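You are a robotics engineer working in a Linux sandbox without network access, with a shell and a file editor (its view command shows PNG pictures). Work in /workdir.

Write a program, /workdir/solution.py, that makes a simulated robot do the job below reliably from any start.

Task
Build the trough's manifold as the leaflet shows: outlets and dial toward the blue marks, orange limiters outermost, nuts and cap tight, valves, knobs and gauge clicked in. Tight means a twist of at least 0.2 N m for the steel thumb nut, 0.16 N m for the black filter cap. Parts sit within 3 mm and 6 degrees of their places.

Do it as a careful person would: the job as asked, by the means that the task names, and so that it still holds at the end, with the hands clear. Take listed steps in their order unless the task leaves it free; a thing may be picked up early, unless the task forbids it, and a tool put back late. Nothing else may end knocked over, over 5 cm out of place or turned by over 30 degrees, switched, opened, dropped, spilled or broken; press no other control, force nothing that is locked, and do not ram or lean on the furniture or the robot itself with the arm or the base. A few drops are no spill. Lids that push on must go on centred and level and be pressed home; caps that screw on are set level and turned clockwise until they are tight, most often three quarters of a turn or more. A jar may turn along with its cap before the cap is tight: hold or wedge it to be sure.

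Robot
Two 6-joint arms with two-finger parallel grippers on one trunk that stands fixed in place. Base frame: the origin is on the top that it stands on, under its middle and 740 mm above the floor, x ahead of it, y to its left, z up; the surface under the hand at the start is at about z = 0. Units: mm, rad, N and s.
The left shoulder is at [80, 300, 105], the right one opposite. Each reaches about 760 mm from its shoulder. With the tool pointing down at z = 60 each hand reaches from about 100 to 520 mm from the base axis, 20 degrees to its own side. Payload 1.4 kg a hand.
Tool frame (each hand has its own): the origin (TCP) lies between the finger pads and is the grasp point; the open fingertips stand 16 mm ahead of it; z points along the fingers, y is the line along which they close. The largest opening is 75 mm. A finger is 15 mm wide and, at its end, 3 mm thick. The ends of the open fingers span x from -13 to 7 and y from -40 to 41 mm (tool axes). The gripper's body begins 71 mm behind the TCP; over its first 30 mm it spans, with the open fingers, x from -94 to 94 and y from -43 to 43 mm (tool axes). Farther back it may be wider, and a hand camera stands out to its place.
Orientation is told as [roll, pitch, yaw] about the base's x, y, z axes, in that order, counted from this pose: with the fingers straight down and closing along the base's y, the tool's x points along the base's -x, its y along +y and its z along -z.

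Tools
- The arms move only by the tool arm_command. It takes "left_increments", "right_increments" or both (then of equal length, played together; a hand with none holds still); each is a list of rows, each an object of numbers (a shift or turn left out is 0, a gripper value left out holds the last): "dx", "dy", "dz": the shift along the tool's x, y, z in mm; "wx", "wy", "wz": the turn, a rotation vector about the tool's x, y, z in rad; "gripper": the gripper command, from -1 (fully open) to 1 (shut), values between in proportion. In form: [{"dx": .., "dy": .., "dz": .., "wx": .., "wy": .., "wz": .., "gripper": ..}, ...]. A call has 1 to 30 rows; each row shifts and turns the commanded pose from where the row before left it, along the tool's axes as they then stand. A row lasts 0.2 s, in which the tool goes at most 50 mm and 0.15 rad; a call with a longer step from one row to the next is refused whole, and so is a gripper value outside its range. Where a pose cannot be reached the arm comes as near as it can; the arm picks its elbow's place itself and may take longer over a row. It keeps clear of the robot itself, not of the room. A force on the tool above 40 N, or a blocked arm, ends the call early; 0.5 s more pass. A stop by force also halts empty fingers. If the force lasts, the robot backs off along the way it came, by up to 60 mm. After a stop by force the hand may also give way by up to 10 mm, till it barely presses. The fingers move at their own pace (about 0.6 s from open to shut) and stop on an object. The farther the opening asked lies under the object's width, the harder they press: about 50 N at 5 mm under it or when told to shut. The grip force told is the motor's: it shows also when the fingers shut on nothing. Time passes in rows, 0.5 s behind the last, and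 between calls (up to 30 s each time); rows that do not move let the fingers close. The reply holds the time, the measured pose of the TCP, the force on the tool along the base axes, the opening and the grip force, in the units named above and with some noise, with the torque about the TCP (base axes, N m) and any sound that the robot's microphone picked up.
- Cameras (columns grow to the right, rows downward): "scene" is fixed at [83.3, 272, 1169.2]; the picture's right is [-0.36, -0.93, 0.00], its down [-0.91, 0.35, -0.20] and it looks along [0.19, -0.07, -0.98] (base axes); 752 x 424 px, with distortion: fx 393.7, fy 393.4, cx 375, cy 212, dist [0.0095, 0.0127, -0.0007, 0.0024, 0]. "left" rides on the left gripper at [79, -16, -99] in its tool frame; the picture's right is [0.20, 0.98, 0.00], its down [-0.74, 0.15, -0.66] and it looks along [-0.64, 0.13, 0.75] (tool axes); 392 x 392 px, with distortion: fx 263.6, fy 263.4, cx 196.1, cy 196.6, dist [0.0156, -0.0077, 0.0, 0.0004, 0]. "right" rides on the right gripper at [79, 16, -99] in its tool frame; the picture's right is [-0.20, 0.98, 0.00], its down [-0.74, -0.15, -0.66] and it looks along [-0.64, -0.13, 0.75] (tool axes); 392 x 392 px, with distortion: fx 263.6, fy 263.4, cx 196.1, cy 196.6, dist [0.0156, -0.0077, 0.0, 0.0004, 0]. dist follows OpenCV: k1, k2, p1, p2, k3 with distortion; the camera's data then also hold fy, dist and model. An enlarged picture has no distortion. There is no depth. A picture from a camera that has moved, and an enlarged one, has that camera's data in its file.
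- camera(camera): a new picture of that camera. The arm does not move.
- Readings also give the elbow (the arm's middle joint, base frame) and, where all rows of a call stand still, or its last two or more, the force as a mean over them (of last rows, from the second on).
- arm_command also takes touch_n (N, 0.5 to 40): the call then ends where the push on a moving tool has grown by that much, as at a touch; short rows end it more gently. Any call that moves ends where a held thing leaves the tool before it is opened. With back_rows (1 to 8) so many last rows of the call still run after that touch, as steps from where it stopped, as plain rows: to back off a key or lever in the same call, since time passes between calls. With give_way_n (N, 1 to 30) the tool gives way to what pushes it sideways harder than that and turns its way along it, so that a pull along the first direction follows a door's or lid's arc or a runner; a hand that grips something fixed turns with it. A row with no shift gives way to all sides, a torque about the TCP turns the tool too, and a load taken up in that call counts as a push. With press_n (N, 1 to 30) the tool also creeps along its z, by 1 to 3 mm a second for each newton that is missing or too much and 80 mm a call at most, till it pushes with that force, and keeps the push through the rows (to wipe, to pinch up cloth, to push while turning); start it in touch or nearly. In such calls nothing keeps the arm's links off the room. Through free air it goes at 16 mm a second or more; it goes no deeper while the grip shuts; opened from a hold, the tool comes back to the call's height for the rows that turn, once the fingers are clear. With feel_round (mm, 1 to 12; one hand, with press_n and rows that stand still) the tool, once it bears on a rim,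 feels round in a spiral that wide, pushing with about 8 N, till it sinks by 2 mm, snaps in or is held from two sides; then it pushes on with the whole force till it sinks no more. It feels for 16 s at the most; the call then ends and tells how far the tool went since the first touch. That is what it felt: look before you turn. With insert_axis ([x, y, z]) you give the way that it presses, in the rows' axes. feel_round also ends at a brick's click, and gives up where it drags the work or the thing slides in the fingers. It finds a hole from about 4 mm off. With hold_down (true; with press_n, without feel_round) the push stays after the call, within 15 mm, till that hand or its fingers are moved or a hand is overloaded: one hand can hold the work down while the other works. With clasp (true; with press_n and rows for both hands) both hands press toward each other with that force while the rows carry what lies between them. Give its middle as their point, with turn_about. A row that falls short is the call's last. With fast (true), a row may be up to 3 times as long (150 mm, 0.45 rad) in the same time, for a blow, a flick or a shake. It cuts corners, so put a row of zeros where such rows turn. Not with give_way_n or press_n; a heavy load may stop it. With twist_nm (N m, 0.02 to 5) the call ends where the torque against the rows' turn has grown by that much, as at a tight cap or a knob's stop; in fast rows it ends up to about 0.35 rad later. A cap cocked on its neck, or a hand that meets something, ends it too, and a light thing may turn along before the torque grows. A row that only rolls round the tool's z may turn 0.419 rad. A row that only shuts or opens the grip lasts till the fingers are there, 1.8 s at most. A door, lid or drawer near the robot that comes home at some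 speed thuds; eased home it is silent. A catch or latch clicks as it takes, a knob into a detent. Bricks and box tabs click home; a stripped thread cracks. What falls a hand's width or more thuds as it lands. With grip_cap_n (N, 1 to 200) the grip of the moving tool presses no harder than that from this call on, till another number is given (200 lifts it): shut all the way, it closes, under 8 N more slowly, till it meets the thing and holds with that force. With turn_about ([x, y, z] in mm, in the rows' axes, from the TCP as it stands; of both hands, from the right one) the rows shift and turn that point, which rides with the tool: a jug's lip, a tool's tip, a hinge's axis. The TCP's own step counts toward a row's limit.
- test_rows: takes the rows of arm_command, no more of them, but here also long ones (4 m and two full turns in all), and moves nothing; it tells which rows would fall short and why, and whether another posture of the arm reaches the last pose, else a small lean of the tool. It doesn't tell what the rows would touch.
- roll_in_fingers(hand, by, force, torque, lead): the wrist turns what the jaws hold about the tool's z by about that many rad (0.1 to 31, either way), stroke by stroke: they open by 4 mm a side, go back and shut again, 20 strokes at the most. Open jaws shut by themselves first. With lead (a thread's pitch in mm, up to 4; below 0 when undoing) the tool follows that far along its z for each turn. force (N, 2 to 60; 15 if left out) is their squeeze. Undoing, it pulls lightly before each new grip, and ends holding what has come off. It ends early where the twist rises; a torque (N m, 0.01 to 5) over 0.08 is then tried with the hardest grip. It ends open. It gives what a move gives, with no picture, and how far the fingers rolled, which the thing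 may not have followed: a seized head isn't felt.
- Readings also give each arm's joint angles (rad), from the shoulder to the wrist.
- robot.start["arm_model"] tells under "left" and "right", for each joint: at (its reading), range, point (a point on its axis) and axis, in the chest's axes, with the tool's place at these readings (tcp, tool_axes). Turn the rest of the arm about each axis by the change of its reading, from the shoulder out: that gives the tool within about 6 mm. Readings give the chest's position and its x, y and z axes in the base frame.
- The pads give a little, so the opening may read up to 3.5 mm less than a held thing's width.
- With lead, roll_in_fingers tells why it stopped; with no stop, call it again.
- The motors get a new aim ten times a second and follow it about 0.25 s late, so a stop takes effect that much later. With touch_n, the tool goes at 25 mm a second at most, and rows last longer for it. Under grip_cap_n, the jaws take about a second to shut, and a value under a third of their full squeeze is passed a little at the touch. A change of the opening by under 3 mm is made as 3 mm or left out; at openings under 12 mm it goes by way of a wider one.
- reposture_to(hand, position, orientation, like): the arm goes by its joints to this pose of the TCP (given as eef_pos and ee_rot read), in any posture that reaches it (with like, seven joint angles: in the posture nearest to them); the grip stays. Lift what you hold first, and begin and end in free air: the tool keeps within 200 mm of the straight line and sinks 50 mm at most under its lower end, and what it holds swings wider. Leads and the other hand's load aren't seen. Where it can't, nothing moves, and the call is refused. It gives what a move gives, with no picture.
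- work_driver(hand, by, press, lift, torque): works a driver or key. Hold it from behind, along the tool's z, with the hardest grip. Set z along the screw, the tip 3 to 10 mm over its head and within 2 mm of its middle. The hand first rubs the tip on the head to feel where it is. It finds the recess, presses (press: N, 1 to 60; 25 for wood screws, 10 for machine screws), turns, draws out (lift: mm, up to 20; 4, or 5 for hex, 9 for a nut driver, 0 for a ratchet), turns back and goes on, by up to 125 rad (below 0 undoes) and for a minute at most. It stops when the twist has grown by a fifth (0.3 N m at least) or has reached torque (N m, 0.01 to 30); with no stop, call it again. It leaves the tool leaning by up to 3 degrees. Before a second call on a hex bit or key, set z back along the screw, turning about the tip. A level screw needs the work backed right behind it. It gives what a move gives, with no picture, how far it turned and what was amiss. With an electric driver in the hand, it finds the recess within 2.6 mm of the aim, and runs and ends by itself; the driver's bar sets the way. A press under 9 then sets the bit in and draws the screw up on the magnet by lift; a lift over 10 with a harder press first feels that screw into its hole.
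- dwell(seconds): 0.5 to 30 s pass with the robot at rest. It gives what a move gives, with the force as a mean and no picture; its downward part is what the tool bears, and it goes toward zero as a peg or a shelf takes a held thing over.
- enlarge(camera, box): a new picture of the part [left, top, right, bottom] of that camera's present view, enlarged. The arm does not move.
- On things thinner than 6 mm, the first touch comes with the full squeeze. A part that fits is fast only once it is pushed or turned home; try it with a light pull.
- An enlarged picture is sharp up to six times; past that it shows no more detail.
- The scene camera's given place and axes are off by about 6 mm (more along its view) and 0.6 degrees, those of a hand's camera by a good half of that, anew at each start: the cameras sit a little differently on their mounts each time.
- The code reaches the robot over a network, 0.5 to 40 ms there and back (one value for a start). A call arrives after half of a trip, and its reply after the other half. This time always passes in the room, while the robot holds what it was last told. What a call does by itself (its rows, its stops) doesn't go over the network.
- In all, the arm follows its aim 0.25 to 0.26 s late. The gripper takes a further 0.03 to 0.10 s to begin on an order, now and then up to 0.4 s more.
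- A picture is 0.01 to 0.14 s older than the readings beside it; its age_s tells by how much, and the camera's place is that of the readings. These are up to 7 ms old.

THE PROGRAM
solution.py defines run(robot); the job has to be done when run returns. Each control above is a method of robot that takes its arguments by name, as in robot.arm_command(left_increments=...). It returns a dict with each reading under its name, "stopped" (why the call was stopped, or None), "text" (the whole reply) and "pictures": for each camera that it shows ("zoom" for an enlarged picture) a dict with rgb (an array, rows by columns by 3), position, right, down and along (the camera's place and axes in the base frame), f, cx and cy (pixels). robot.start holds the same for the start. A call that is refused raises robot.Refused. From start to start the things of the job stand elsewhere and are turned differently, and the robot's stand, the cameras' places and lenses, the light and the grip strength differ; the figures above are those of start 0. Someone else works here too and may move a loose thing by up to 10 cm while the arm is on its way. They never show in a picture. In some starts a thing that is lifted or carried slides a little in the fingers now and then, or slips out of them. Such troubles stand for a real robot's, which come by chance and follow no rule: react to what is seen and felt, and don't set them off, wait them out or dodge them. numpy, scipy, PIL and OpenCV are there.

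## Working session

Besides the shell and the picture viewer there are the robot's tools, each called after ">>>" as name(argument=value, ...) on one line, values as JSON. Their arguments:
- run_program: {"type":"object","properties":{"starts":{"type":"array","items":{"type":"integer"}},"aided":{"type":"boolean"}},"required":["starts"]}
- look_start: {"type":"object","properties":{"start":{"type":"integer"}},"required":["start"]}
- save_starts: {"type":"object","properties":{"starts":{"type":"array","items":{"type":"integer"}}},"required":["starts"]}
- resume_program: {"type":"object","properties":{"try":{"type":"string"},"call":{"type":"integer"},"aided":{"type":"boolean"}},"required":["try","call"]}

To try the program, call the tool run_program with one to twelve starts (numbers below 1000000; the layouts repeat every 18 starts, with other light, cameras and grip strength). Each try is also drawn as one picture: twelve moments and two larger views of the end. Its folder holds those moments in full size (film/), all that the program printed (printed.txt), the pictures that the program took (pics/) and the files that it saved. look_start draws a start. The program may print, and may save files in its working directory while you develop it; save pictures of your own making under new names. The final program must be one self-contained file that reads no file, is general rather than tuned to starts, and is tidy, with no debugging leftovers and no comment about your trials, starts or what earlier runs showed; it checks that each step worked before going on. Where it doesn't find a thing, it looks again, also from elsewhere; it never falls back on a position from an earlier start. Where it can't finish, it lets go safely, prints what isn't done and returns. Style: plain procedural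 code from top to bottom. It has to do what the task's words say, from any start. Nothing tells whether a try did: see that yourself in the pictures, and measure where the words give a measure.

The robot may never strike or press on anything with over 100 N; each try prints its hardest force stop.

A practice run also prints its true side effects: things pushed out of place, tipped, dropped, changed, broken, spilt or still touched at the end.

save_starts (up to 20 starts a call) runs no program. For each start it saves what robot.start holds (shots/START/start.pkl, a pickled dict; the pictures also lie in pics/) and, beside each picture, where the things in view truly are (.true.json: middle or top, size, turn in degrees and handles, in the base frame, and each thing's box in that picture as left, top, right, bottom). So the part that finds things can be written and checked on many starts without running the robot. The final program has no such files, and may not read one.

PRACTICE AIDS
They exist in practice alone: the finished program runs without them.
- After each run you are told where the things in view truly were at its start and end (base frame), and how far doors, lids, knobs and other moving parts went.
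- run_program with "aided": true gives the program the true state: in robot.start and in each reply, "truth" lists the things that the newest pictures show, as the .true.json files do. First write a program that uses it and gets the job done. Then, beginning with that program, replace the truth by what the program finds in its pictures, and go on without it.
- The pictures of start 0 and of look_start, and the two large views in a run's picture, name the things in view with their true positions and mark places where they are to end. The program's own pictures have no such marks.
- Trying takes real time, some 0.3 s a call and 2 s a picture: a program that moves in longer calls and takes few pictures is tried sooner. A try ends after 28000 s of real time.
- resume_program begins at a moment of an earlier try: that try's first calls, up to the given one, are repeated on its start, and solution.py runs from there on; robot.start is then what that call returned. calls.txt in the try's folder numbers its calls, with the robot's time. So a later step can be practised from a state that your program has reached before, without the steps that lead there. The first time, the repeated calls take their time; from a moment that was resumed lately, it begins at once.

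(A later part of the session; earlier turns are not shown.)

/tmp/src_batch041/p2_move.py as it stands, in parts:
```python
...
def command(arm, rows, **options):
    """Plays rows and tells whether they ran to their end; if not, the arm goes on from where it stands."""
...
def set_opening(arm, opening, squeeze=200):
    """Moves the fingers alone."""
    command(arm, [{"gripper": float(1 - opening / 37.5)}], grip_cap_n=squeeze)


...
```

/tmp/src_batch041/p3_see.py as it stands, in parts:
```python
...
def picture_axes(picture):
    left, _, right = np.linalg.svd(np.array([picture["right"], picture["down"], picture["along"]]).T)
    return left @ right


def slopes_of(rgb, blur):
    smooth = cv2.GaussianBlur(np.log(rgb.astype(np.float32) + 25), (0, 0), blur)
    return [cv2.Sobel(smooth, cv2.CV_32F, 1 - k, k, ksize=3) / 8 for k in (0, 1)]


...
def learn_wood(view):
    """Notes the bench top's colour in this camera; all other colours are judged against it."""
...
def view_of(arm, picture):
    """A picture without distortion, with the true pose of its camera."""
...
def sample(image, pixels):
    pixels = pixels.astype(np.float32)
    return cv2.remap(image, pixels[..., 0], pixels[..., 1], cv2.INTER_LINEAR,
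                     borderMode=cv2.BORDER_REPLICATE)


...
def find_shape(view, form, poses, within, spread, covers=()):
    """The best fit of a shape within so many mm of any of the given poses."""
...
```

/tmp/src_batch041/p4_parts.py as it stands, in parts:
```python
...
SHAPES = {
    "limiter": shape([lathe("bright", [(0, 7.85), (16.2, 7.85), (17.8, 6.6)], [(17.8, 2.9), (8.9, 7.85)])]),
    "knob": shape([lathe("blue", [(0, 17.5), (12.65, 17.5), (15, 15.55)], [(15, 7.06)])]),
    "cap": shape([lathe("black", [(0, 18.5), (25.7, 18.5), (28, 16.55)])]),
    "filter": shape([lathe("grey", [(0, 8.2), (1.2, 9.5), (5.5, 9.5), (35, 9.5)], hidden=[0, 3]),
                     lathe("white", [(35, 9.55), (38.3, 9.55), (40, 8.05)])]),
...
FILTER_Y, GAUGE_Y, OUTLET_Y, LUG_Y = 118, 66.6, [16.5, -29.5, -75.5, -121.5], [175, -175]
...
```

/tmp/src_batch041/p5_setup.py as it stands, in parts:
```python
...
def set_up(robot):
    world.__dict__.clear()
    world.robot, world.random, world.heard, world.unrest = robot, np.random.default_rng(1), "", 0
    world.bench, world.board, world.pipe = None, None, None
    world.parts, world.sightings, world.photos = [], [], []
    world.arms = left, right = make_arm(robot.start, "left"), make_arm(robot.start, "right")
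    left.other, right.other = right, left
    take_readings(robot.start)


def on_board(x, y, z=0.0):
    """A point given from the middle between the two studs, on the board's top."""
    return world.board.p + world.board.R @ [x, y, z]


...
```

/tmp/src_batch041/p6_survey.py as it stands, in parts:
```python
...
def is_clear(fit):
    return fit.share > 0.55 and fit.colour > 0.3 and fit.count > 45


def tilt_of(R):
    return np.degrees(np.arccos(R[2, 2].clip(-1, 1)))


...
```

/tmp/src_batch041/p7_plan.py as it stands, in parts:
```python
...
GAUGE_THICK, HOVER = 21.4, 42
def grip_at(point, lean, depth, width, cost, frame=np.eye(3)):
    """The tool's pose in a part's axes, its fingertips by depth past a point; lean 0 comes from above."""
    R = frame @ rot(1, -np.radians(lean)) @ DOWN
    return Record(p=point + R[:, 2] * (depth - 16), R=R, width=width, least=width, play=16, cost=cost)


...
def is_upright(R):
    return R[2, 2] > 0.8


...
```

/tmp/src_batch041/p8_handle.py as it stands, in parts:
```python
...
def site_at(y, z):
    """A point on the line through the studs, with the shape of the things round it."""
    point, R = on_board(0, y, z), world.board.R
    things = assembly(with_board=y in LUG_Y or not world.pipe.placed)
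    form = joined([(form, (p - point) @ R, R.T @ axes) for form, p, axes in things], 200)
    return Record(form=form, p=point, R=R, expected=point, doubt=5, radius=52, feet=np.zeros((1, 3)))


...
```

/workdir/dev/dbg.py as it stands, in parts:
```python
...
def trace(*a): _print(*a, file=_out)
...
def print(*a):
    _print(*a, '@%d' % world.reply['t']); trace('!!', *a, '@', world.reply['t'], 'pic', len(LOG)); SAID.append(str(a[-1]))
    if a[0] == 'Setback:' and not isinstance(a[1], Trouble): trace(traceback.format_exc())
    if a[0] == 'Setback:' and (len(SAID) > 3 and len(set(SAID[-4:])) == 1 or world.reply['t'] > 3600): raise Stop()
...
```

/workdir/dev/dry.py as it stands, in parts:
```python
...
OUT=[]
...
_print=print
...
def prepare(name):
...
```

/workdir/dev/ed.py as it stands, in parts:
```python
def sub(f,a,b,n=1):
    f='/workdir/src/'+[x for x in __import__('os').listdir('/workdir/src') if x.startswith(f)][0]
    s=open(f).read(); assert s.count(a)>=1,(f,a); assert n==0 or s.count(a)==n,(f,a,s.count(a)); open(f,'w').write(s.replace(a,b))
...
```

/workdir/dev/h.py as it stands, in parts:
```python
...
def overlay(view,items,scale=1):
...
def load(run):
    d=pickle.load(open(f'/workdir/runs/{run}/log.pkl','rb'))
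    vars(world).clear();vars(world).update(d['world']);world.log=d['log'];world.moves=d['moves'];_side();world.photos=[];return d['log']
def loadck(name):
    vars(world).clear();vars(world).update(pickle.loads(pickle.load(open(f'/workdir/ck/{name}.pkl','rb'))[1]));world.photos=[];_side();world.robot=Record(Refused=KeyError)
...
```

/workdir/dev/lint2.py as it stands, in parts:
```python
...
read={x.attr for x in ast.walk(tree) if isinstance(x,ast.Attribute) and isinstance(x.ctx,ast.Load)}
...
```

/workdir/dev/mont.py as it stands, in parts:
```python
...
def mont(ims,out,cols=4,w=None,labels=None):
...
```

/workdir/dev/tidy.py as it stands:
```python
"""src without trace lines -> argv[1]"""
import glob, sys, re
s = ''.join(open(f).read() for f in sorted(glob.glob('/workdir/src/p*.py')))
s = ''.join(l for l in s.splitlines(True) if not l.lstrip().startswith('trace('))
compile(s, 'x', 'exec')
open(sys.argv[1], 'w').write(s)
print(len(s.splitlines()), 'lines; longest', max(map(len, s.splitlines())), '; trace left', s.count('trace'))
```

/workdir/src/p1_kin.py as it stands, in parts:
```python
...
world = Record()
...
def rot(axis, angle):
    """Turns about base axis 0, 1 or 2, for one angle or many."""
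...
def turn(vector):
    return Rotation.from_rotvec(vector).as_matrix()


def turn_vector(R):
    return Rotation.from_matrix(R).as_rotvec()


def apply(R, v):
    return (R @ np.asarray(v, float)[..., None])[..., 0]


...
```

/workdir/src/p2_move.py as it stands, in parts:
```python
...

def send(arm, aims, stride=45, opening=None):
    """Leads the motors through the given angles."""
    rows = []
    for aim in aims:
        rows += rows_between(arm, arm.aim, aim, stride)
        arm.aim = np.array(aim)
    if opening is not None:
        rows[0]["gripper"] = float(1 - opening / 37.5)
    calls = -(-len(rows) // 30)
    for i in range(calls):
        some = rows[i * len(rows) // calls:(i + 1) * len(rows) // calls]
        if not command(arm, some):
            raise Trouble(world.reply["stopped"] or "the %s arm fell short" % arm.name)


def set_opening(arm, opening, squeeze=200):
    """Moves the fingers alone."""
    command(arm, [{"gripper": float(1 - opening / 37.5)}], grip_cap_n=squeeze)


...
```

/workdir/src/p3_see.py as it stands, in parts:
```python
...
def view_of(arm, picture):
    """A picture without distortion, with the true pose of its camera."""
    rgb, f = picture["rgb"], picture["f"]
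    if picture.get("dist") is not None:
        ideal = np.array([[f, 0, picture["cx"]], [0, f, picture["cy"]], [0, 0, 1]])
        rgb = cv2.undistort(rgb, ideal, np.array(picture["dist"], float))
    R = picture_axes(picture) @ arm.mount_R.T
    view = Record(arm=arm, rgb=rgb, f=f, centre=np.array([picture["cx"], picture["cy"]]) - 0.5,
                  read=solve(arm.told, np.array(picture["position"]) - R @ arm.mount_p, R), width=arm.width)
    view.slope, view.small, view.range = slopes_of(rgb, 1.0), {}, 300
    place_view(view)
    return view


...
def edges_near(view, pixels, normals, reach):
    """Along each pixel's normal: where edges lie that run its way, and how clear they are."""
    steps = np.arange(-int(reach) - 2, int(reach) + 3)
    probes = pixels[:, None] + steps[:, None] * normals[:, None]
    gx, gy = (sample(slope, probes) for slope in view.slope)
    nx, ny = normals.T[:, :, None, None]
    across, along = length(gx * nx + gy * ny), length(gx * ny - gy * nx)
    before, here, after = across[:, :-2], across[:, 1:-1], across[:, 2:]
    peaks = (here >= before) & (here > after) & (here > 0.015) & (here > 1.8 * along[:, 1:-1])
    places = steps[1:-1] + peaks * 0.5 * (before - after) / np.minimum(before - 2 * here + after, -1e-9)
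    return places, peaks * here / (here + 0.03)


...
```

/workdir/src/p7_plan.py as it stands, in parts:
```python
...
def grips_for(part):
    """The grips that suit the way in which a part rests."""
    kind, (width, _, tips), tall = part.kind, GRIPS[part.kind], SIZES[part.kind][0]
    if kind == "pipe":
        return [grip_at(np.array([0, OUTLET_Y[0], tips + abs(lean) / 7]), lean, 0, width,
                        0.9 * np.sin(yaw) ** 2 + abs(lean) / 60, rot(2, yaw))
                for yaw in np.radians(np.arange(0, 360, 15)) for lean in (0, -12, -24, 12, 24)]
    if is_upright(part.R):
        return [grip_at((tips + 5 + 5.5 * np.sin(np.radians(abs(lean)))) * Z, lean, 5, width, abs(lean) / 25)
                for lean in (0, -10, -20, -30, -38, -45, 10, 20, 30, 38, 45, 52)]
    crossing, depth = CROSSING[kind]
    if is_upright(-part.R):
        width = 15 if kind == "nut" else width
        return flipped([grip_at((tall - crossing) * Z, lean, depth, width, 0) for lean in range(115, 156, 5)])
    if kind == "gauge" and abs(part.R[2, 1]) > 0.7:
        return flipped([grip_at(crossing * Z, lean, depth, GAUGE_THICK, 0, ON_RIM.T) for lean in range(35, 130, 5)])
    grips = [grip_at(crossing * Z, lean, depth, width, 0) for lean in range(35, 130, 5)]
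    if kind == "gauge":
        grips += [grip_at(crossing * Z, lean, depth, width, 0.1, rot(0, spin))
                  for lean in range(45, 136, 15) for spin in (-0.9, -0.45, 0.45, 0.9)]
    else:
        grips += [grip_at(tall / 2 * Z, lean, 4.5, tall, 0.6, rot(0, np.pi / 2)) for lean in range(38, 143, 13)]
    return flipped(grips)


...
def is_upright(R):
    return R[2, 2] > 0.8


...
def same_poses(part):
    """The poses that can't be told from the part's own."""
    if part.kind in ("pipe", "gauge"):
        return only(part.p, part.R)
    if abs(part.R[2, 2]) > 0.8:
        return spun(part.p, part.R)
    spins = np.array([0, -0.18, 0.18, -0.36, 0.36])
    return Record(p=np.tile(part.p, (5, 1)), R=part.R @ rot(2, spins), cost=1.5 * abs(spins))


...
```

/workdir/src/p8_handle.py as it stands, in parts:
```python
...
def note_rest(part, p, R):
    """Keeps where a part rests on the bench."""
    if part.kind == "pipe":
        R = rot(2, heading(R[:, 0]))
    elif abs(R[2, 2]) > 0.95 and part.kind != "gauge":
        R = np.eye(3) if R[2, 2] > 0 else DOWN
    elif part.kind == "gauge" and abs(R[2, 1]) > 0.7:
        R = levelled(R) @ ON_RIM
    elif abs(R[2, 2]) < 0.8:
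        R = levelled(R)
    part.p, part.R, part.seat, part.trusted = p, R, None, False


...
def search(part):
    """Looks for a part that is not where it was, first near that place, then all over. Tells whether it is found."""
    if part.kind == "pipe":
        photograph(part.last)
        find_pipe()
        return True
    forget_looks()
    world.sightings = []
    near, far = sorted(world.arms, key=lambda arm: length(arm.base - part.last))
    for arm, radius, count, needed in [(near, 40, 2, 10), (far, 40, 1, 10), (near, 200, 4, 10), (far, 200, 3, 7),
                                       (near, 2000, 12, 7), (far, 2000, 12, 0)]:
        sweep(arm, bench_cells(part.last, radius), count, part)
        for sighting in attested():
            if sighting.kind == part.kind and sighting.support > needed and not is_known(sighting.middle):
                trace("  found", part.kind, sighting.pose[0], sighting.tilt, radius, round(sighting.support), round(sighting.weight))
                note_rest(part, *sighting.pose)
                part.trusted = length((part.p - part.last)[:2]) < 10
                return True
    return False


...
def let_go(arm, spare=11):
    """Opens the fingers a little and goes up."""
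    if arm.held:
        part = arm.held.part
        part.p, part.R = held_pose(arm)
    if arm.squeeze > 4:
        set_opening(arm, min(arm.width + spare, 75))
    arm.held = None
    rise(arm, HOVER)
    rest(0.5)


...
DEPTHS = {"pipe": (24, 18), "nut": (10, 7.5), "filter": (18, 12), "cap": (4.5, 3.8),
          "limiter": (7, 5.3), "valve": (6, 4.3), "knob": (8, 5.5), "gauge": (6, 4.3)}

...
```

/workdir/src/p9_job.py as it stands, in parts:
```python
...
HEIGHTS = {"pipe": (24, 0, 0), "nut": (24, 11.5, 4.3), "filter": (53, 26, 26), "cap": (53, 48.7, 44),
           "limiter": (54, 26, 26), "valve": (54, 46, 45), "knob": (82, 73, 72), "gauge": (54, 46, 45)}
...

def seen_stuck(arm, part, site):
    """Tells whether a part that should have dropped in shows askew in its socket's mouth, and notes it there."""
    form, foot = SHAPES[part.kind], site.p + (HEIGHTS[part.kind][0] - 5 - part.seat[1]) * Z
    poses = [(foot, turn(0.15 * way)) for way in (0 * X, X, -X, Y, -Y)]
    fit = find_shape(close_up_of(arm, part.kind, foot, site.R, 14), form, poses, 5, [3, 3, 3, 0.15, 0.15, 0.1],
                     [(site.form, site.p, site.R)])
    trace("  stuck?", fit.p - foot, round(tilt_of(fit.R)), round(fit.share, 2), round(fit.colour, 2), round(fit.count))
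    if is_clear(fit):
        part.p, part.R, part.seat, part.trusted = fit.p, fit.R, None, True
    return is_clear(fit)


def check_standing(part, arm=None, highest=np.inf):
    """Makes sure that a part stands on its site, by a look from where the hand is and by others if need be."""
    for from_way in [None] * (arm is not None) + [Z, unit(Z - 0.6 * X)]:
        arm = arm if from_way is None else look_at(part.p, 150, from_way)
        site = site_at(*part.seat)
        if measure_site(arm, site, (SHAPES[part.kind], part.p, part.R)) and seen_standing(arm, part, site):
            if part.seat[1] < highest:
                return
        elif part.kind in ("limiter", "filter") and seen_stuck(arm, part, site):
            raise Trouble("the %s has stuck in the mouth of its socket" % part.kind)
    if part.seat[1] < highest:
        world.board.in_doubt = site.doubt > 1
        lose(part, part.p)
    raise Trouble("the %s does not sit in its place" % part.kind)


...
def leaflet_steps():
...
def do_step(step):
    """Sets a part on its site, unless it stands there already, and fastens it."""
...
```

```bash
cd /workdir; export OMP_NUM_THREADS=1 OPENBLAS_NUM_THREADS=1; cat src/p5_setup.py | sed -n 40,101p; python - <<'E'
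exec(open('/workdir/dev/ed.py').read())
sub('p2','rows[0]["gripper"] = float(1 - opening / 37.5)','rows[0]["gripper"] = gripper_for(opening)')
sub('p2','command(arm, [{"gripper": float(1 - opening / 37.5)}], grip_cap_n=squeeze)','command(arm, [{"gripper": gripper_for(opening)}], grip_cap_n=squeeze)')
sub('p2','def send(arm, aims, stride=45, opening=None):','''def gripper_for(opening):
    return float(np.clip(1 - opening / 37.5, -1, 1))


def send(arm, aims, stride=45, opening=None):''')
sub('p8','set_opening(arm, min(arm.width + spare, 75))','set_opening(arm, arm.width + spare)')
sub('p3','view.slope, view.small, view.range = slopes_of(rgb, 1.0), {}, 300','view.slope, view.small, view.range = None, {}, 300')
sub('p3','''    gx, gy = (sample(slope, probes) for slope in view.slope)''','''    view.slope = view.slope or slopes_of(view.rgb, 1.0)
    gx, gy = (sample(slope, probes) for slope in view.slope)''')
sub('p8','''    world.sightings = []
    near, far''','''    world.sightings, world.photos = [], []
    near, far''')
sub('p7','''    if is_upright(part.R):
        return [grip_at((tips + 5 + 5.5 * np.sin(np.radians(abs(lean)))) * Z, lean, 5, width, abs(lean) / 25)
                for lean in (0, -10, -20, -30, -38, -45, 10, 20, 30, 38, 45, 52)]
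''','''    if is_upright(part.R):
        sides = zip([width, GAUGE_THICK] * 2, rot(2, np.arange(4 if kind == "gauge" else 1) * np.pi / 2))
        return [grip_at((tips + 5 + 5.5 * np.sin(np.radians(abs(lean)))) * Z, lean, 5, width, abs(lean) / 25, frame)
                for width, frame in sides for lean in (0, -10, -20, -30, -38, -45, 10, 20, 30, 38, 45, 52)]
''')
sub('p9','''    poses = [(foot, turn(0.15 * way)) for way in (0 * X, X, -X, Y, -Y)]
''','''    leans = [0.15 * way for way in (0 * X, X, -X, Y, -Y)]
    if part.kind in ("valve", "gauge"):
        leans = [lean * way for lean in (0.25, 0.45) for way in apply(rot(2, np.arange(8) * np.pi / 4), X)]
    poses = [(foot, turn(lean) @ rot(2, spin) @ part.R) for lean in leans
             for spin in ((-0.4, 0, 0.4) if part.kind == "gauge" else (0,))]
''')
sub('p9','elif part.kind in ("limiter", "filter") and seen_stuck(arm, part, site):','elif part.kind in ("limiter", "filter", "valve", "gauge") and seen_stuck(arm, part, site):')
sub('p8','"gauge": (6, 4.3)}','"gauge": (7, 4.3)}')
E
cat > /tmp/t237.py <<'E'
exec(open('/workdir/dev/h.py').read())
m=pickle.load(open('/tmp/m237.pkl','rb'))
loadck([os for os in sorted(glob.glob('/workdir/ck/040_start20*17gauge.pkl'))][0].split('/')[-1][:-4])
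print([ (p.kind,p.placed) for p in world.parts if not p.placed])
def V(k,arm):
    j=json.load(open(m[k][:-3]+'json')); j['rgb']=cv2.imread(m[k])[:,:,::-1].copy()
    v=view_of(arm,j); v.p=np.array(j['position']); v.R=picture_axes(j); v.range=190; v.width=200; return v
# move the assembly to the true place of 237
before=world.board; world.board=Record(p=np.array([336,210,12.]),R=rot(2,-0.008),in_doubt=False)
for part in world.parts:
    if part.seat: part.p,part.R=on_board(0,*part.seat),world.board.R@before.R.T@part.R
g=[p for p in world.parts if p.kind=='gauge'][0]
arm=world.arms[0]
for k in (1772,1776): learn_wood(V(k,arm))
arm.wood_pixels=[]; [learn_wood(V(k,arm)) for k in (1772,1776)]
ims=[]
for ks,kp in ((1759,1760),(1763,1764),(1767,1768)):
    site=site_at(GAUGE_Y,46); v=V(ks,arm)
    best=None
    for dz in (-10,0,10):
      for yaw in (-0.05,0,0.05):
        f=find_shape(v,site.form,[(site.p+dz*Z,rot(2,yaw)@site.R)],25,[15,15,10,.05,.05,.05])
        if best is None or f.share>best.share: best=f
    print('site',best.p-site.p,turn_vector(best.R@site.R.T),best.share,best.count)
    site.p,site.R=best.p,best.R
    ims.append(overlay(v,[(site.form,site.p,site.R)]))
    v=V(kp,arm)
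    close_up_of=lambda *a:v
    for yaw in (1.2,1.57,1.9):
        g.seat=(GAUGE_Y,46); g.R=rot(2,yaw); t=time.time()
        ok=seen_stuck(arm,g,site); print(ok,round(time.time()-t,1),g.R[:,2] if ok else '')
        ims.append(overlay(v,[(SHAPES['gauge'],g.p,g.R)] if ok else []))
mont(ims,'/tmp/a.png',4,350)
E
timeout 250 python /tmp/t237.py
```

```text
    """Blocks for the robot's own feet, the fixed things on the bench and the parts."""
    blocks = [block((0, 0), (0, 0), 56, 100), block((0, 0), (-10, 0), 44, 900)]
    for arm in world.arms:
        blocks += foot_blocks(arm) + [block(arm.told.base, arm.told.base, 46, 150)]
    if world.bench is not None:
        blocks += slabs() + [block(on_board(0, y), on_board(0, y), 3, BOARD_TOP + 24) for y in LUG_Y]
        blocks += blocks_at(world.bench, NEIGHBOURS)
    for part in world.parts:
        if part.p is not None and not any(part is other for other in skip):
            blocks += part_blocks(part)
    return blocks


def blocks_at(pose, stretches):
    """Blocks from stretches (a, b, radius, top) that are given in the axes of a pose."""
    return [block(pose.p + pose.R[:, :2] @ a, pose.p + pose.R[:, :2] @ b, radius, pose.p[2] + top)
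            for a, b, radius, top in stretches]


def flat_box(x, y, half_x, half_y, top):
    """Stretches that fill a box and its corners."""
    return [((x + side, y - half_y + radius), (x + side, y + half_y - radius), radius, top)
            for side, radius in ((0, half_x), (0.7 * half_x, 0.3 * half_x), (-0.7 * half_x, 0.3 * half_x))]


def slabs():
    """Blocks for the board and the holders."""
    holders = [stretch for x, y, half in HOLDERS for stretch in flat_box(x, y, 25, half, HOLDER_TOP)]
    return blocks_at(world.board, flat_box(-8, 0, 52.5, 200, 0)) + blocks_at(world.bench, holders)


def ground_under(point):
    return max([b[5] for b in slabs() if block_gaps(point * [1, 1, 0], [b]) < 0], default=0)


def part_blocks(part):
    if part.kind == "pipe":
        stretches = [((0, y), (0, y), 12.5, RIM) for y in [GAUGE_Y] + OUTLET_Y]
        stretches += [((0, FILTER_Y), (0, FILTER_Y), 15, RIM), ((0, FILTER_Y), (20, FILTER_Y), 12, 24),
                      ((0, -132), (0, 132), 14, 26), ((0, -175), (0, 175), 11, 4), ((-20, -118), (-20, 13), 16, 22)]
        return blocks_at(part, stretches)
    tall, radius = SIZES[part.kind]
    axis = part.R[:, 2]
    inset = min(radius * (1 - abs(axis[2])) * 0.8, tall / 2)
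    a, b = part.p + axis * inset, part.p + axis * (tall - inset)
    return [block(a, b, radius, max(a[2], b[2]) + min(radius, 12.5) * length(axis[:2]))]


def part_balls(kind):
    """Balls round a part, in its own axes."""
    if kind == "pipe":
        return np.array([[0, y, z, 20] for y in range(-170, 171, 34) for z in (16, 38) if z < 20 or abs(y) < 140]
                        + [[-24, y, 13, 13] for y in OUTLET_Y], float)
    tall, radius = SIZES[kind]
    return np.array([[0, 0, z, radius] for z in (min(radius, tall / 2), max(tall - radius, tall / 2))], float)


def load_balls(arm):
    """Balls round what a hand holds, in the tool's axes."""
    if arm.held is not None:
        balls = part_balls(arm.held.part.kind)
        return np.c_[arm.held.p + balls[:, :3] @ arm.held.R.T, balls[:, 3]]
[('gauge', False)]
site [-6.48  4.35 -5.2 ] [ 0.07  0.05 -0.02] 0.6601634605951294 173.56666666666666
  stuck? [-2.06 -2.75  0.08] 32 0.43 0.84 78
False 1.0 
  stuck? [-1.73 -2.16  0.  ] 35 0.48 0.86 91
False 1.0 
  stuck? [ 0.46 -2.13 -0.04] 36 0.53 0.86 101
False 1.0 
site [-1.57  6.59 -4.5 ] [0.06 0.02 0.03] 0.672261217565552 187.44563492063492
  stuck? [-4.88 -3.22  0.5 ] 28 0.46 0.94 73
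False 1.0 
  stuck? [ 0.11 -2.21 -0.25] 36 0.47 0.88 90
False 1.0 
  stuck? [-1.32  1.54  3.32] 40 0.72 0.85 146
True 1.0 [-0.09 -0.64  0.76]
site [  0.44  10.63 -10.64] [0.07 0.06 0.04] 0.6665152822562332 104.82857142857142
  stuck? [-1.37 -0.68  2.26] 27 0.37 0.84 52
False 0.8 
  stuck? [ 1.53 -1.18 -0.29] 24 0.37 0.78 60
False 0.9 
  stuck? [ 3.01 -2.39  1.69] 25 0.34 0.86 52
False 0.9 
```

View /tmp/a.png

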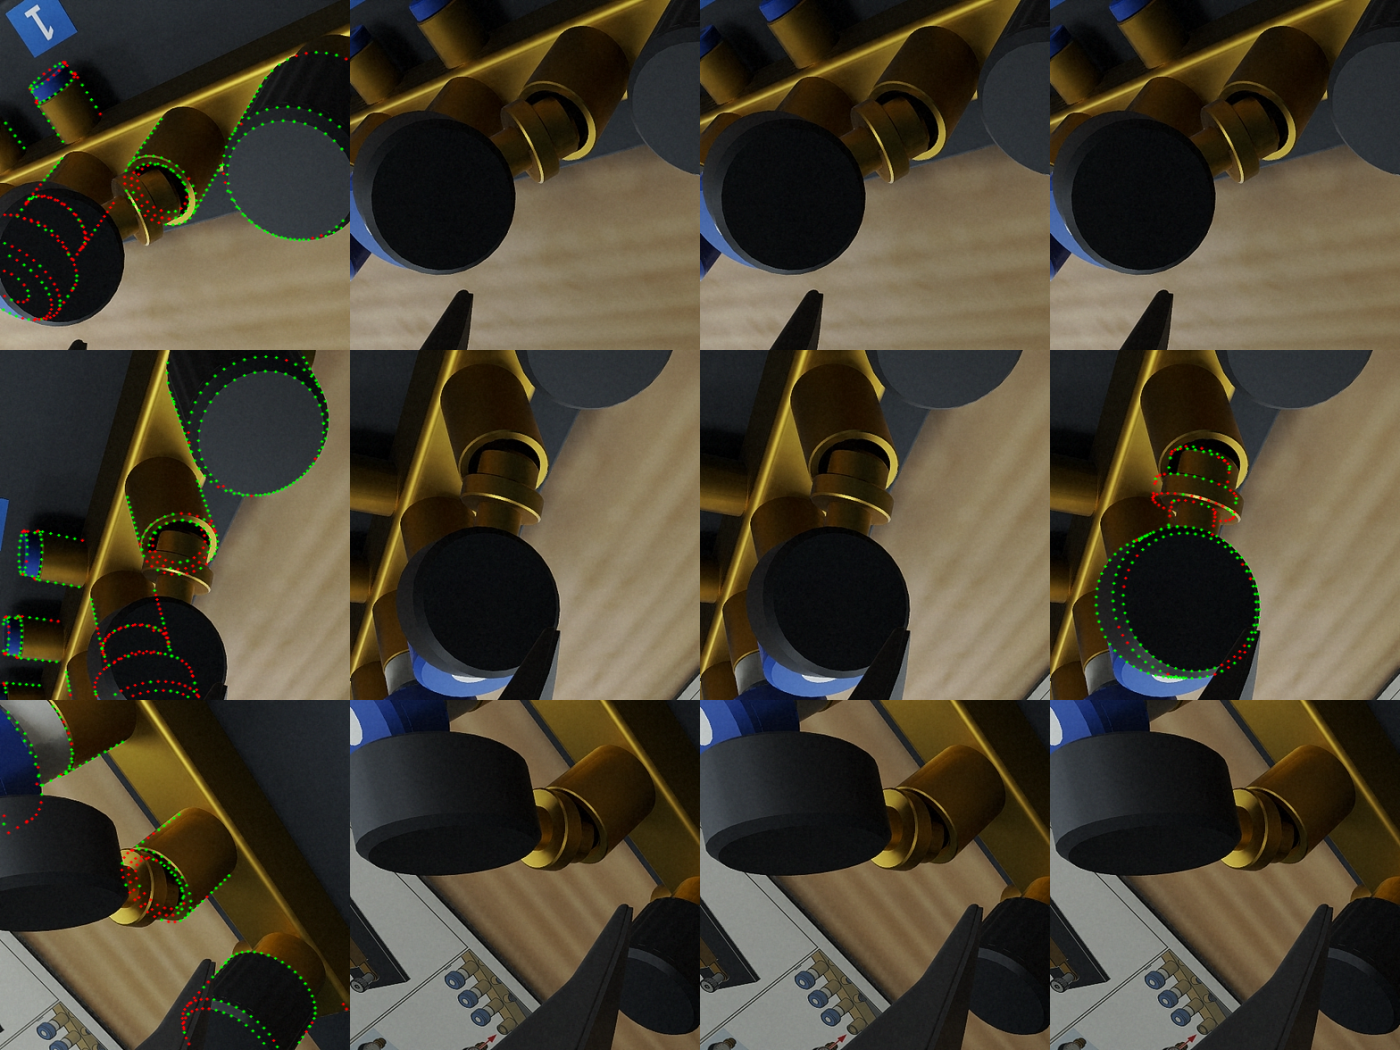

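```bash
cd /workdir; export OMP_NUM_THREADS=1 OPENBLAS_NUM_THREADS=1; python - <<'E'
s=open('/workdir/src/p9_job.py').read()
a=s.index('def seen_stuck'); b=s.index('    trace("  stuck?"')
s=s[:a]+'''def seen_stuck(arm, part, site):
    """Tells whether a part that should have dropped in shows askew in its socket's mouth, and notes it there."""
    depth, leans, spins = 5, [0.15 * way for way in (0 * X, X, -X, Y, -Y)], [0]
    if part.kind in ("valve", "gauge"):
        depth, leans = 1, [lean * rot(2, k * np.pi / 8) @ X for lean in (0.3, 0.45, 0.6) for k in range(16)]
    if part.kind == "gauge":
        spins = np.arange(-3, 4) * 0.25
    form, foot = SHAPES[part.kind], site.p + (HEIGHTS[part.kind][0] - depth - part.seat[1]) * Z
    poses = [(foot, turn(lean) @ rot(2, spin) @ part.R) for lean in leans for spin in spins]
    fit = find_shape(close_up_of(arm, part.kind, foot, site.R, 14), form, poses, 5, [3, 3, 3, 0.15, 0.15, 0.1],
                     [(site.form, site.p, site.R)])
'''+s[b:]
open('/workdir/src/p9_job.py','w').write(s)
E
sed -i 's/print(ok,round(time.time()-t,1),g.R\[:,2\] if ok else .*$/print(ok,round(time.time()-t,1),g.R[:,2]@site.R,(middle_of("gauge",g.p,g.R)-site.p)@site.R+site.expected)/' /tmp/t237.py
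timeout 280 python /tmp/t237.py
```

```text
[('gauge', False)]
site [-6.48  4.35 -5.2 ] [ 0.07  0.05 -0.02] 0.6601634605951294 173.56666666666666
  stuck? [ 1.68  1.63 -0.09] 41 0.84 0.95 162
True 3.9 [-0.18 -0.59  0.79] [332.14 260.53  89.25]
  stuck? [ 1.68  1.63 -0.09] 41 0.84 0.95 162
True 4.0 [-0.18 -0.59  0.79] [332.14 260.53  89.25]
  stuck? [ 1.68  1.63 -0.09] 41 0.84 0.95 162
True 4.0 [-0.18 -0.59  0.79] [332.14 260.53  89.25]
site [-1.57  6.59 -4.5 ] [0.06 0.02 0.03] 0.672261217565552 187.44563492063492
  stuck? [ 1.2   1.78 -0.06] 41 0.79 0.96 161
True 3.8 [-0.19 -0.59  0.79] [331.87 260.47  89.22]
  stuck? [ 1.2   1.78 -0.05] 41 0.79 0.96 161
True 3.4 [-0.19 -0.59  0.79] [331.87 260.48  89.22]
  stuck? [ 1.2   1.78 -0.06] 41 0.79 0.96 161
True 3.3 [-0.19 -0.59  0.79] [331.87 260.48  89.22]
site [  0.44  10.63 -10.64] [0.07 0.06 0.04] 0.6665152822562332 104.82857142857142
  stuck? [-1.49  1.3   1.75] 37 0.45 0.9 73
False 3.6 [-0.06  0.07  1.  ] [333.1  277.49 102.01]
  stuck? [-10.51   1.66  -0.63] 40 0.61 0.92 100
True 3.7 [ 0.09 -0.58  0.81] [328.54 261.14  88.77]
  stuck? [-10.45   1.7   -0.67] 40 0.61 0.92 100
True 3.7 [ 0.09 -0.58  0.81] [328.62 261.16  88.73]
```

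View /tmp/a.png

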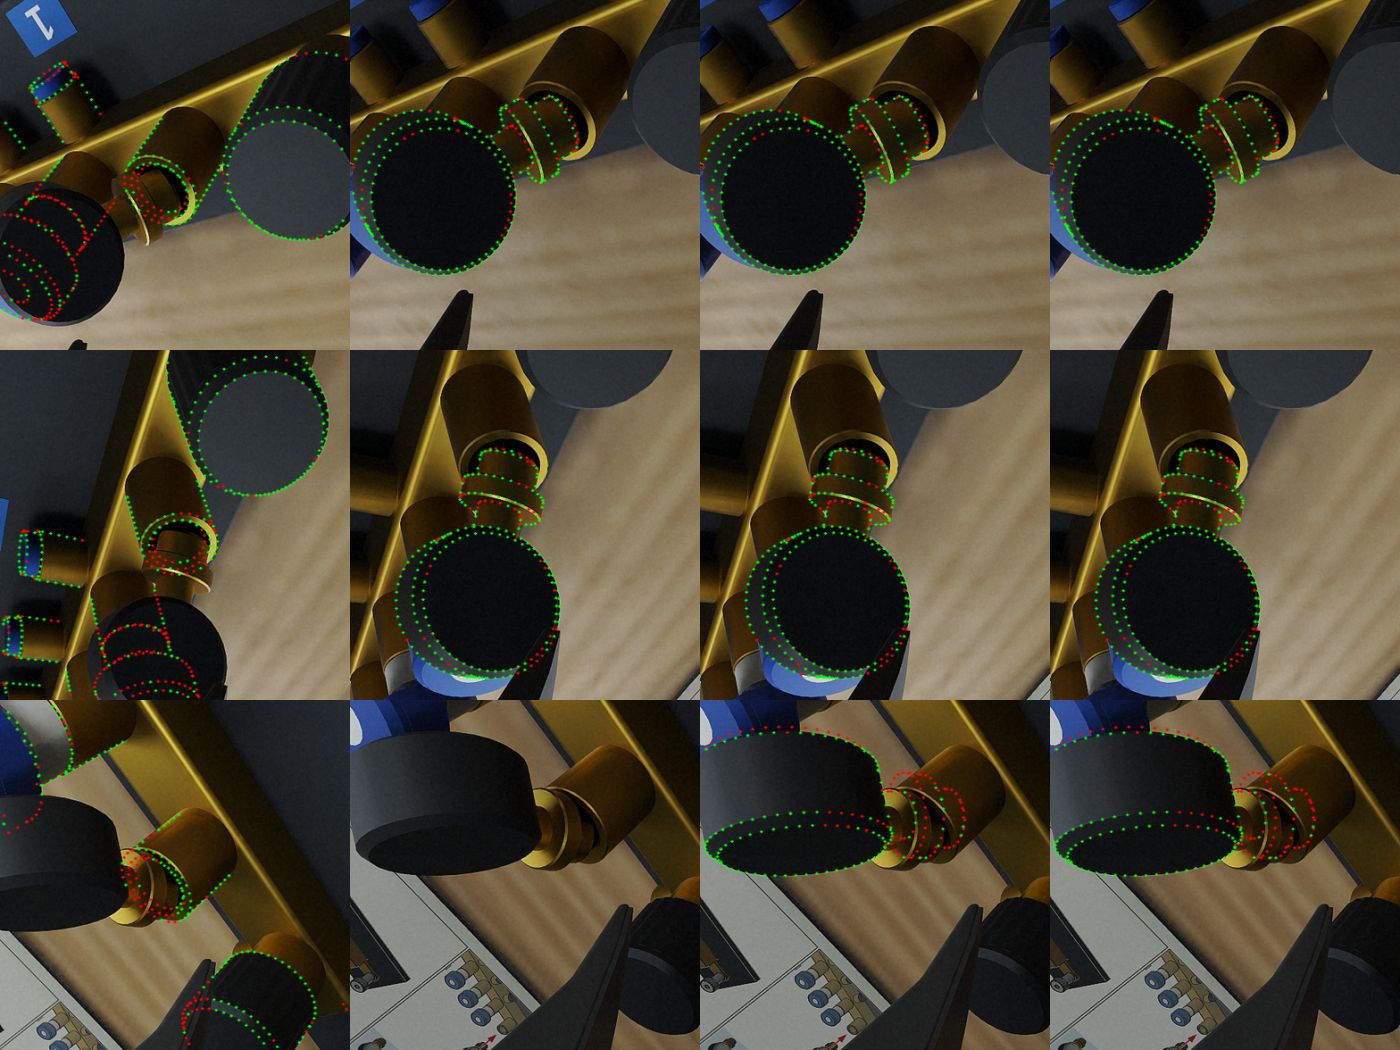

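```bash
cd /workdir; export OMP_NUM_THREADS=1 OPENBLAS_NUM_THREADS=1; python - <<'E'
exec(open('/workdir/dev/ed.py').read())
s=open('/workdir/src/p9_job.py').read()
a=s.index('def seen_stuck'); b=s.index('def check_standing')
s=s[:a]+'''def seen_stuck(arm, part, site):
    """Tells whether a part that should have dropped in shows askew in its socket's mouth, and notes it there.

    The gauge, being top-heavy, then leans far over against a neighbour.
    """
    depth, least, turns = 5, 0, [turn(0.15 * way) for way in (0 * X, X, -X, Y, -Y)]
    if part.kind == "gauge":
        depth, least = 1, 15
        turns = [turn(lean * rot(2, k * np.pi / 8) @ X) @ rot(2, spin) @ part.R
                 for lean in (0.3, 0.45, 0.6) for k in range(16) for spin in np.arange(-3, 4) * 0.25]
    form, foot = SHAPES[part.kind], site.p + (HEIGHTS[part.kind][0] - depth - part.seat[1]) * Z
    fit = find_shape(close_up_of(arm, part.kind, foot, site.R, 14), form, [(foot, R) for R in turns], 5,
                     [3, 3, 3, 0.15, 0.15, 0.1], [(site.form, site.p, site.R)])
    trace("  stuck?", fit.p - foot, round(tilt_of(fit.R)), round(fit.share, 2), round(fit.colour, 2), round(fit.count))
    stuck = is_clear(fit) and tilt_of(fit.R) >= least
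    if stuck:
        part.p, part.R, part.seat, part.trusted = fit.p, fit.R, None, True
    return stuck


'''+s[b:]
open('/workdir/src/p9_job.py','w').write(s)
sub('p9','("limiter", "filter", "valve", "gauge") and','("limiter", "filter", "gauge") and')
sub('p7','return R[2, 2] > 0.8','return R[2, 2] > 0.7')
sub('p7','if abs(part.R[2, 2]) > 0.8:','if is_upright(abs(part.R)):')
sub('p8','elif abs(R[2, 2]) < 0.8:','elif not is_upright(abs(R)):')
E
cat > /tmp/lean.py <<'E'
exec(open('/workdir/dev/dry.py').read().split("if __name__")[0])
names=[f.split('/')[-1][:-4] for f in sorted(glob.glob('/workdir/ck/040_start*17gauge.pkl'))][int(sys.argv[1])::2]
for name in names:
  for way,yaw in ((-Y,1.57),(-Y,0),(Y,1.4),(Y,0.2),(-Y,0.8)):
    prepare(name); OUT.clear(); t0=time.time()
    g=[p for p in world.parts if p.kind=='gauge'][0]
    g.p,g.R,g.seat,g.trusted=on_board(0,GAUGE_Y,53),world.board.R@turn(0.66*np.cross(Z,way))@rot(2,yaw),None,True
    step=leaflet_steps()[-1]; step.part=g
    _persist=[0]
    try: world.unrest=0.25; do_step(step)
    except Trouble as e: OUT.append('FAILED '+str(e))
    _print(name,way[1],yaw,round(time.time()-t0),' '.join(OUT)[:200],flush=True)
E
(timeout 150 python /tmp/lean.py 0 > /tmp/l0.txt 2>&1 & timeout 150 python /tmp/lean.py 1 > /tmp/l1.txt 2>&1; wait); cat /tmp/l0.txt /tmp/l1.txt
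```

```text
040_start204_17gauge -1.0 1.57 9 gau:l1.1/8>30 gl0.87,-0.15
040_start204_17gauge -1.0 0 10 gau:l1.2/8>30 gl0.87,-0.15
040_start204_17gauge 1.0 1.4 0 gau:l2.8/38>0 gl-0.87,0
040_start204_17gauge 1.0 0.2 0 gau:l2.7/38>0 gl1.75,-0.15
040_start204_17gauge -1.0 0.8 15 gau:l2.7/52>52 + gau:l2.7/37>37 + gau:l2.7/34>34 + gau:l2.7/73>73 + gau:l1.9/27>20 gl2.44,-0.15
040_start206_17gauge -1.0 1.57 10 gau:l1.4/28>10 gl1.57,0
040_start206_17gauge -1.0 0 12 gau:l1.2/18>20 gl-3.14,-0.15
040_start206_17gauge 1.0 1.4 0 gau:l2.9/38>0 gl2.09,-0.15
040_start206_17gauge 1.0 0.2 0 gau:l2.8/38>0 gl-2.79,-0.15
040_start206_17gauge -1.0 0.8 17 gau:r2.7/52>52 + gau:l1.5/25>30 gl1.22,0
040_start209_17gauge -1.0 1.57 0 gau:r2.9/38>0 gr-2.09,0
040_start209_17gauge -1.0 0 0 gau:r2.8/38>0 gr2.44,-0.15
040_start209_17gauge 1.0 1.4 10 gau:l2.0/28>10 gr-1.05,0
040_start209_17gauge 1.0 0.2 0 gau:l2.0/58>20 gr1.92,-0.15
040_start209_17gauge -1.0 0.8 4 gau:r2.8/27>27 + gau:r2.8/38>0 gr2.62,-0.15
040_start216_17gauge -1.0 1.57 0 gau:l2.2/28>10 gl-1.22,-0.15
040_start216_17gauge -1.0 0 0 gau:l2.1/28>10 gl2.79,-0.15
040_start216_17gauge 1.0 1.4 0 gau:l2.1/28>10 gl2.44,-0.15
040_start216_17gauge 1.0 0.2 7 gau:l1.8/38>0 gl-1.22,-0.15
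040_start216_17gauge -1.0 0.8 3 gau:l2.6/10>10 + gau:l2.6/38>0 gl-1.75,-0.15
040_start205_17gauge -1.0 1.57 0 gau:r2.1/38>0 gl-2.09,-0.15
040_start205_17gauge -1.0 0 0 gau:r2.2/38>0 gl-0.52,0
040_start205_17gauge 1.0 1.4 0 gau:l2.8/38>0 gl-1.05,-0.15
040_start205_17gauge 1.0 0.2 0 gau:l2.6/38>0 gl0.52,0
040_start205_17gauge -1.0 0.8 4 gau:l2.7/59>59 + gau:r2.2/38>0 gl-2.09,-0.15
040_start207_17gauge -1.0 1.57 10 gau:l1.5/28>10 gl-1.22,-0.15
040_start207_17gauge -1.0 0 11 gau:l1.1/18>20 gl0.7,0
040_start207_17gauge 1.0 1.4 0 gau:l2.7/38>0 gl1.92,-0.15
040_start207_17gauge 1.0 0.2 0 gau:l2.8/38>0 gl1.92,-0.15
040_start207_17gauge -1.0 0.8 9 gau:l2.7/25>25 + gau:l1.5/26>30 gl2.44,-0.15
040_start214_17gauge -1.0 1.57 10 gau:r2.0/38>0 gl-2.09,-0.15
040_start214_17gauge -1.0 0 11 gau:r1.9/38>0 gl-0.52,0
040_start214_17gauge 1.0 1.4 0 gau:l2.9/38>0 gl-1.05,-0.15
040_start214_17gauge 1.0 0.2 0 gau:l2.7/38>0 gl0.52,0
040_start214_17gauge -1.0 0.8 4 gau:l2.7/63>63 + gau:r2.1/38>0 gl2.42,-0.15 gl0.37,0
040_start217_17gauge -1.0 1.57 0 gau:l2.9/38>0 gl2.27,-0.15
040_start217_17gauge -1.0 0 0 gau:l2.9/38>0 gl-0.7,0
040_start217_17gauge 1.0 1.4 7 gau:l1.8/18>20 gl1.92,-0.15
040_start217_17gauge 1.0 0.2 6 gau:l1.5/28>10 gl2.79,-0.15
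040_start217_17gauge -1.0 0.8 3 gau:l2.6/17>17 + gau:l2.8/38>0 gl1.22,0
```

```bash
cd /workdir; export OMP_NUM_THREADS=1 OPENBLAS_NUM_THREADS=1; python dev/tidy.py solution.py; python dev/lint2.py solution.py; python -c "import ast;ast.parse(open('solution.py').read())"; grep -c 'trace(' solution.py; diff /tmp/solution_041.py solution.py; cp solution.py /tmp/solution_042.py; rm -rf /tmp/src_batch042; cp -r src /tmp/src_batch042
(timeout 70 python dev/dry.py L3 > /tmp/d0.txt 2>&1 & timeout 70 python dev/dry.py L12 > /tmp/d1.txt 2>&1; wait); cat /tmp/d0.txt /tmp/d1.txt; timeout 60 python /tmp/t237.py | grep -E '^(True|False)'
```

```text
2324 lines; longest 120 ; trace left 0
unused globals ['run']
fields never read {None}
0
322a323,326
> def gripper_for(opening):
>     return float(np.clip(1 - opening / 37.5, -1, 1))
> 
> 
330c334
<         rows[0]["gripper"] = float(1 - opening / 37.5)
---
>         rows[0]["gripper"] = gripper_for(opening)
340c344
<     command(arm, [{"gripper": float(1 - opening / 37.5)}], grip_cap_n=squeeze)
---
>     command(arm, [{"gripper": gripper_for(opening)}], grip_cap_n=squeeze)
644c648
<     view.slope, view.small, view.range = slopes_of(rgb, 1.0), {}, 300
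---
>     view.slope, view.small, view.range = None, {}, 300
732a737
>     view.slope = view.slope or slopes_of(view.rgb, 1.0)
1463,1464c1468,1470
<         return [grip_at((tips + 5 + 5.5 * np.sin(np.radians(abs(lean)))) * Z, lean, 5, width, abs(lean) / 25)
<                 for lean in (0, -10, -20, -30, -38, -45, 10, 20, 30, 38, 45, 52)]
---
>         sides = zip([width, GAUGE_THICK] * 2, rot(2, np.arange(4 if kind == "gauge" else 1) * np.pi / 2))
>         return [grip_at((tips + 5 + 5.5 * np.sin(np.radians(abs(lean)))) * Z, lean, 5, width, abs(lean) / 25, frame)
>                 for width, frame in sides for lean in (0, -10, -20, -30, -38, -45, 10, 20, 30, 38, 45, 52)]
1495c1501
<     return R[2, 2] > 0.8
---
>     return R[2, 2] > 0.7
1517c1523
<     if abs(part.R[2, 2]) > 0.8:
---
>     if is_upright(abs(part.R)):
1649c1655
<     elif abs(R[2, 2]) < 0.8:
---
>     elif not is_upright(abs(R)):
1688c1694
<     world.sightings = []
---
>     world.sightings, world.photos = [], []
1797c1803
<         set_opening(arm, min(arm.width + spare, 75))
---
>         set_opening(arm, arm.width + spare)
1843c1849
<           "limiter": (7, 5.3), "valve": (6, 4.3), "knob": (8, 5.5), "gauge": (6, 4.3)}
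---
>           "limiter": (7, 5.3), "valve": (6, 4.3), "knob": (8, 5.5), "gauge": (7, 4.3)}
1960,1965c1966,1979
<     """Tells whether a part that should have dropped in shows askew in its socket's mouth, and notes it there."""
<     form, foot = SHAPES[part.kind], site.p + (HEIGHTS[part.kind][0] - 5 - part.seat[1]) * Z
<     poses = [(foot, turn(0.15 * way)) for way in (0 * X, X, -X, Y, -Y)]
<     fit = find_shape(close_up_of(arm, part.kind, foot, site.R, 14), form, poses, 5, [3, 3, 3, 0.15, 0.15, 0.1],
<                      [(site.form, site.p, site.R)])
<     if is_clear(fit):
---
>     """Tells whether a part that should have dropped in shows askew in its socket's mouth, and notes it there.
> 
>     The gauge, being top-heavy, then leans far over against a neighbour.
>     """
>     depth, least, turns = 5, 0, [turn(0.15 * way) for way in (0 * X, X, -X, Y, -Y)]
>     if part.kind == "gauge":
>         depth, least = 1, 15
>         turns = [turn(lean * rot(2, k * np.pi / 8) @ X) @ rot(2, spin) @ part.R
>                  for lean in (0.3, 0.45, 0.6) for k in range(16) for spin in np.arange(-3, 4) * 0.25]
>     form, foot = SHAPES[part.kind], site.p + (HEIGHTS[part.kind][0] - depth - part.seat[1]) * Z
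>     fit = find_shape(close_up_of(arm, part.kind, foot, site.R, 14), form, [(foot, R) for R in turns], 5,
>                      [3, 3, 3, 0.15, 0.15, 0.1], [(site.form, site.p, site.R)])
>     stuck = is_clear(fit) and tilt_of(fit.R) >= least
>     if stuck:
1967c1981
<     return is_clear(fit)
---
>     return stuck
1978c1992
<         elif part.kind in ("limiter", "filter") and seen_stuck(arm, part, site):
---
>         elif part.kind in ("limiter", "filter", "gauge") and seen_stuck(arm, part, site):
L3 16 pip:l2.7/12>12 nut:l3.0/27>50 scl23 nut:l3.0/23>23 + nut:l3.0/27>50 scl26 fil:l3.0/0>0 cap:l3.0/0>0 scl31 lim:l1.6/20>20 lim:l2.8/0>0 lim:r1.7/20>20 lim:r2.3/10>10 val:l3.0/46>45 val:r2.5/45>45 val:r3.0/10>10 + val:l3.0/25>65 val:l2.0/39>39 + val:l3.0/45>45 kno:l2.9/0>0 kno:r1.8/10>10 + kno:l2.9/0>0 kno:r1.8/20>20 kno:r2.2/10>10 gau:l3.0/46>45 gl-1.75,-0.15
L12 11 pip:l3.0/0>0 nut:l3.0/27>50 scl24 nut:l2.4/22>55 scl27 fil:l3.0/0>0 cap:l2.0/20>20 scl31 lim:l2.8/0>0 lim:l2.4/10>10 lim:r2.0/20>20 lim:r2.1/10>10 val:l3.0/50>40 val:l3.0/15>75 val:r2.0/18>75 val:r3.0/5>5 + val:l3.0/50>40 kno:l3.0/0>0 kno:l2.2/10>10 kno:r1.6/30>30 kno:r2.0/10>10 gau:l2.7/41>50 gl-1.75,-0.15
True 3.9 [-0.18 -0.59  0.79] [332.14 260.53  89.25]
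True 3.8 [-0.18 -0.59  0.79] [332.14 260.53  89.25]
True 3.8 [-0.18 -0.59  0.79] [332.14 260.53  89.25]
True 4.1 [-0.19 -0.59  0.79] [331.87 260.47  89.22]
True 4.2 [-0.19 -0.59  0.79] [331.87 260.48  89.22]
True 4.1 [-0.19 -0.59  0.79] [331.87 260.48  89.22]
False 3.7 [-0.06  0.07  1.  ] [333.1  277.49 102.01]
True 3.8 [ 0.09 -0.58  0.81] [328.54 261.14  88.77]
True 3.8 [ 0.09 -0.58  0.81] [328.62 261.16  88.73]
```

```bash
cat /tmp/timer.log; pgrep -af timer.sh; which setsid nohup pgrep bash; ls -l /bin/bash
```

```text
/bin/nohup
/sbin/pgrep
/bin/bash
cat: /tmp/timer.log: No such file or directory
which: no setsid in (/usr/local/sbin:/usr/local/bin:/usr/sbin:/usr/bin:/sbin:/bin)
```

```bash
nohup /tmp/timer.sh >/dev/null 2>&1 &
sleep 1; cat /tmp/timer.log; pgrep -af timer.sh
```

```text
21:20:35 421 MB; oom 1
13248 /bin/bash /tmp/timer.sh
```

```bash
pgrep -af timer.sh
```

```text
13248 /bin/bash /tmp/timer.sh
```

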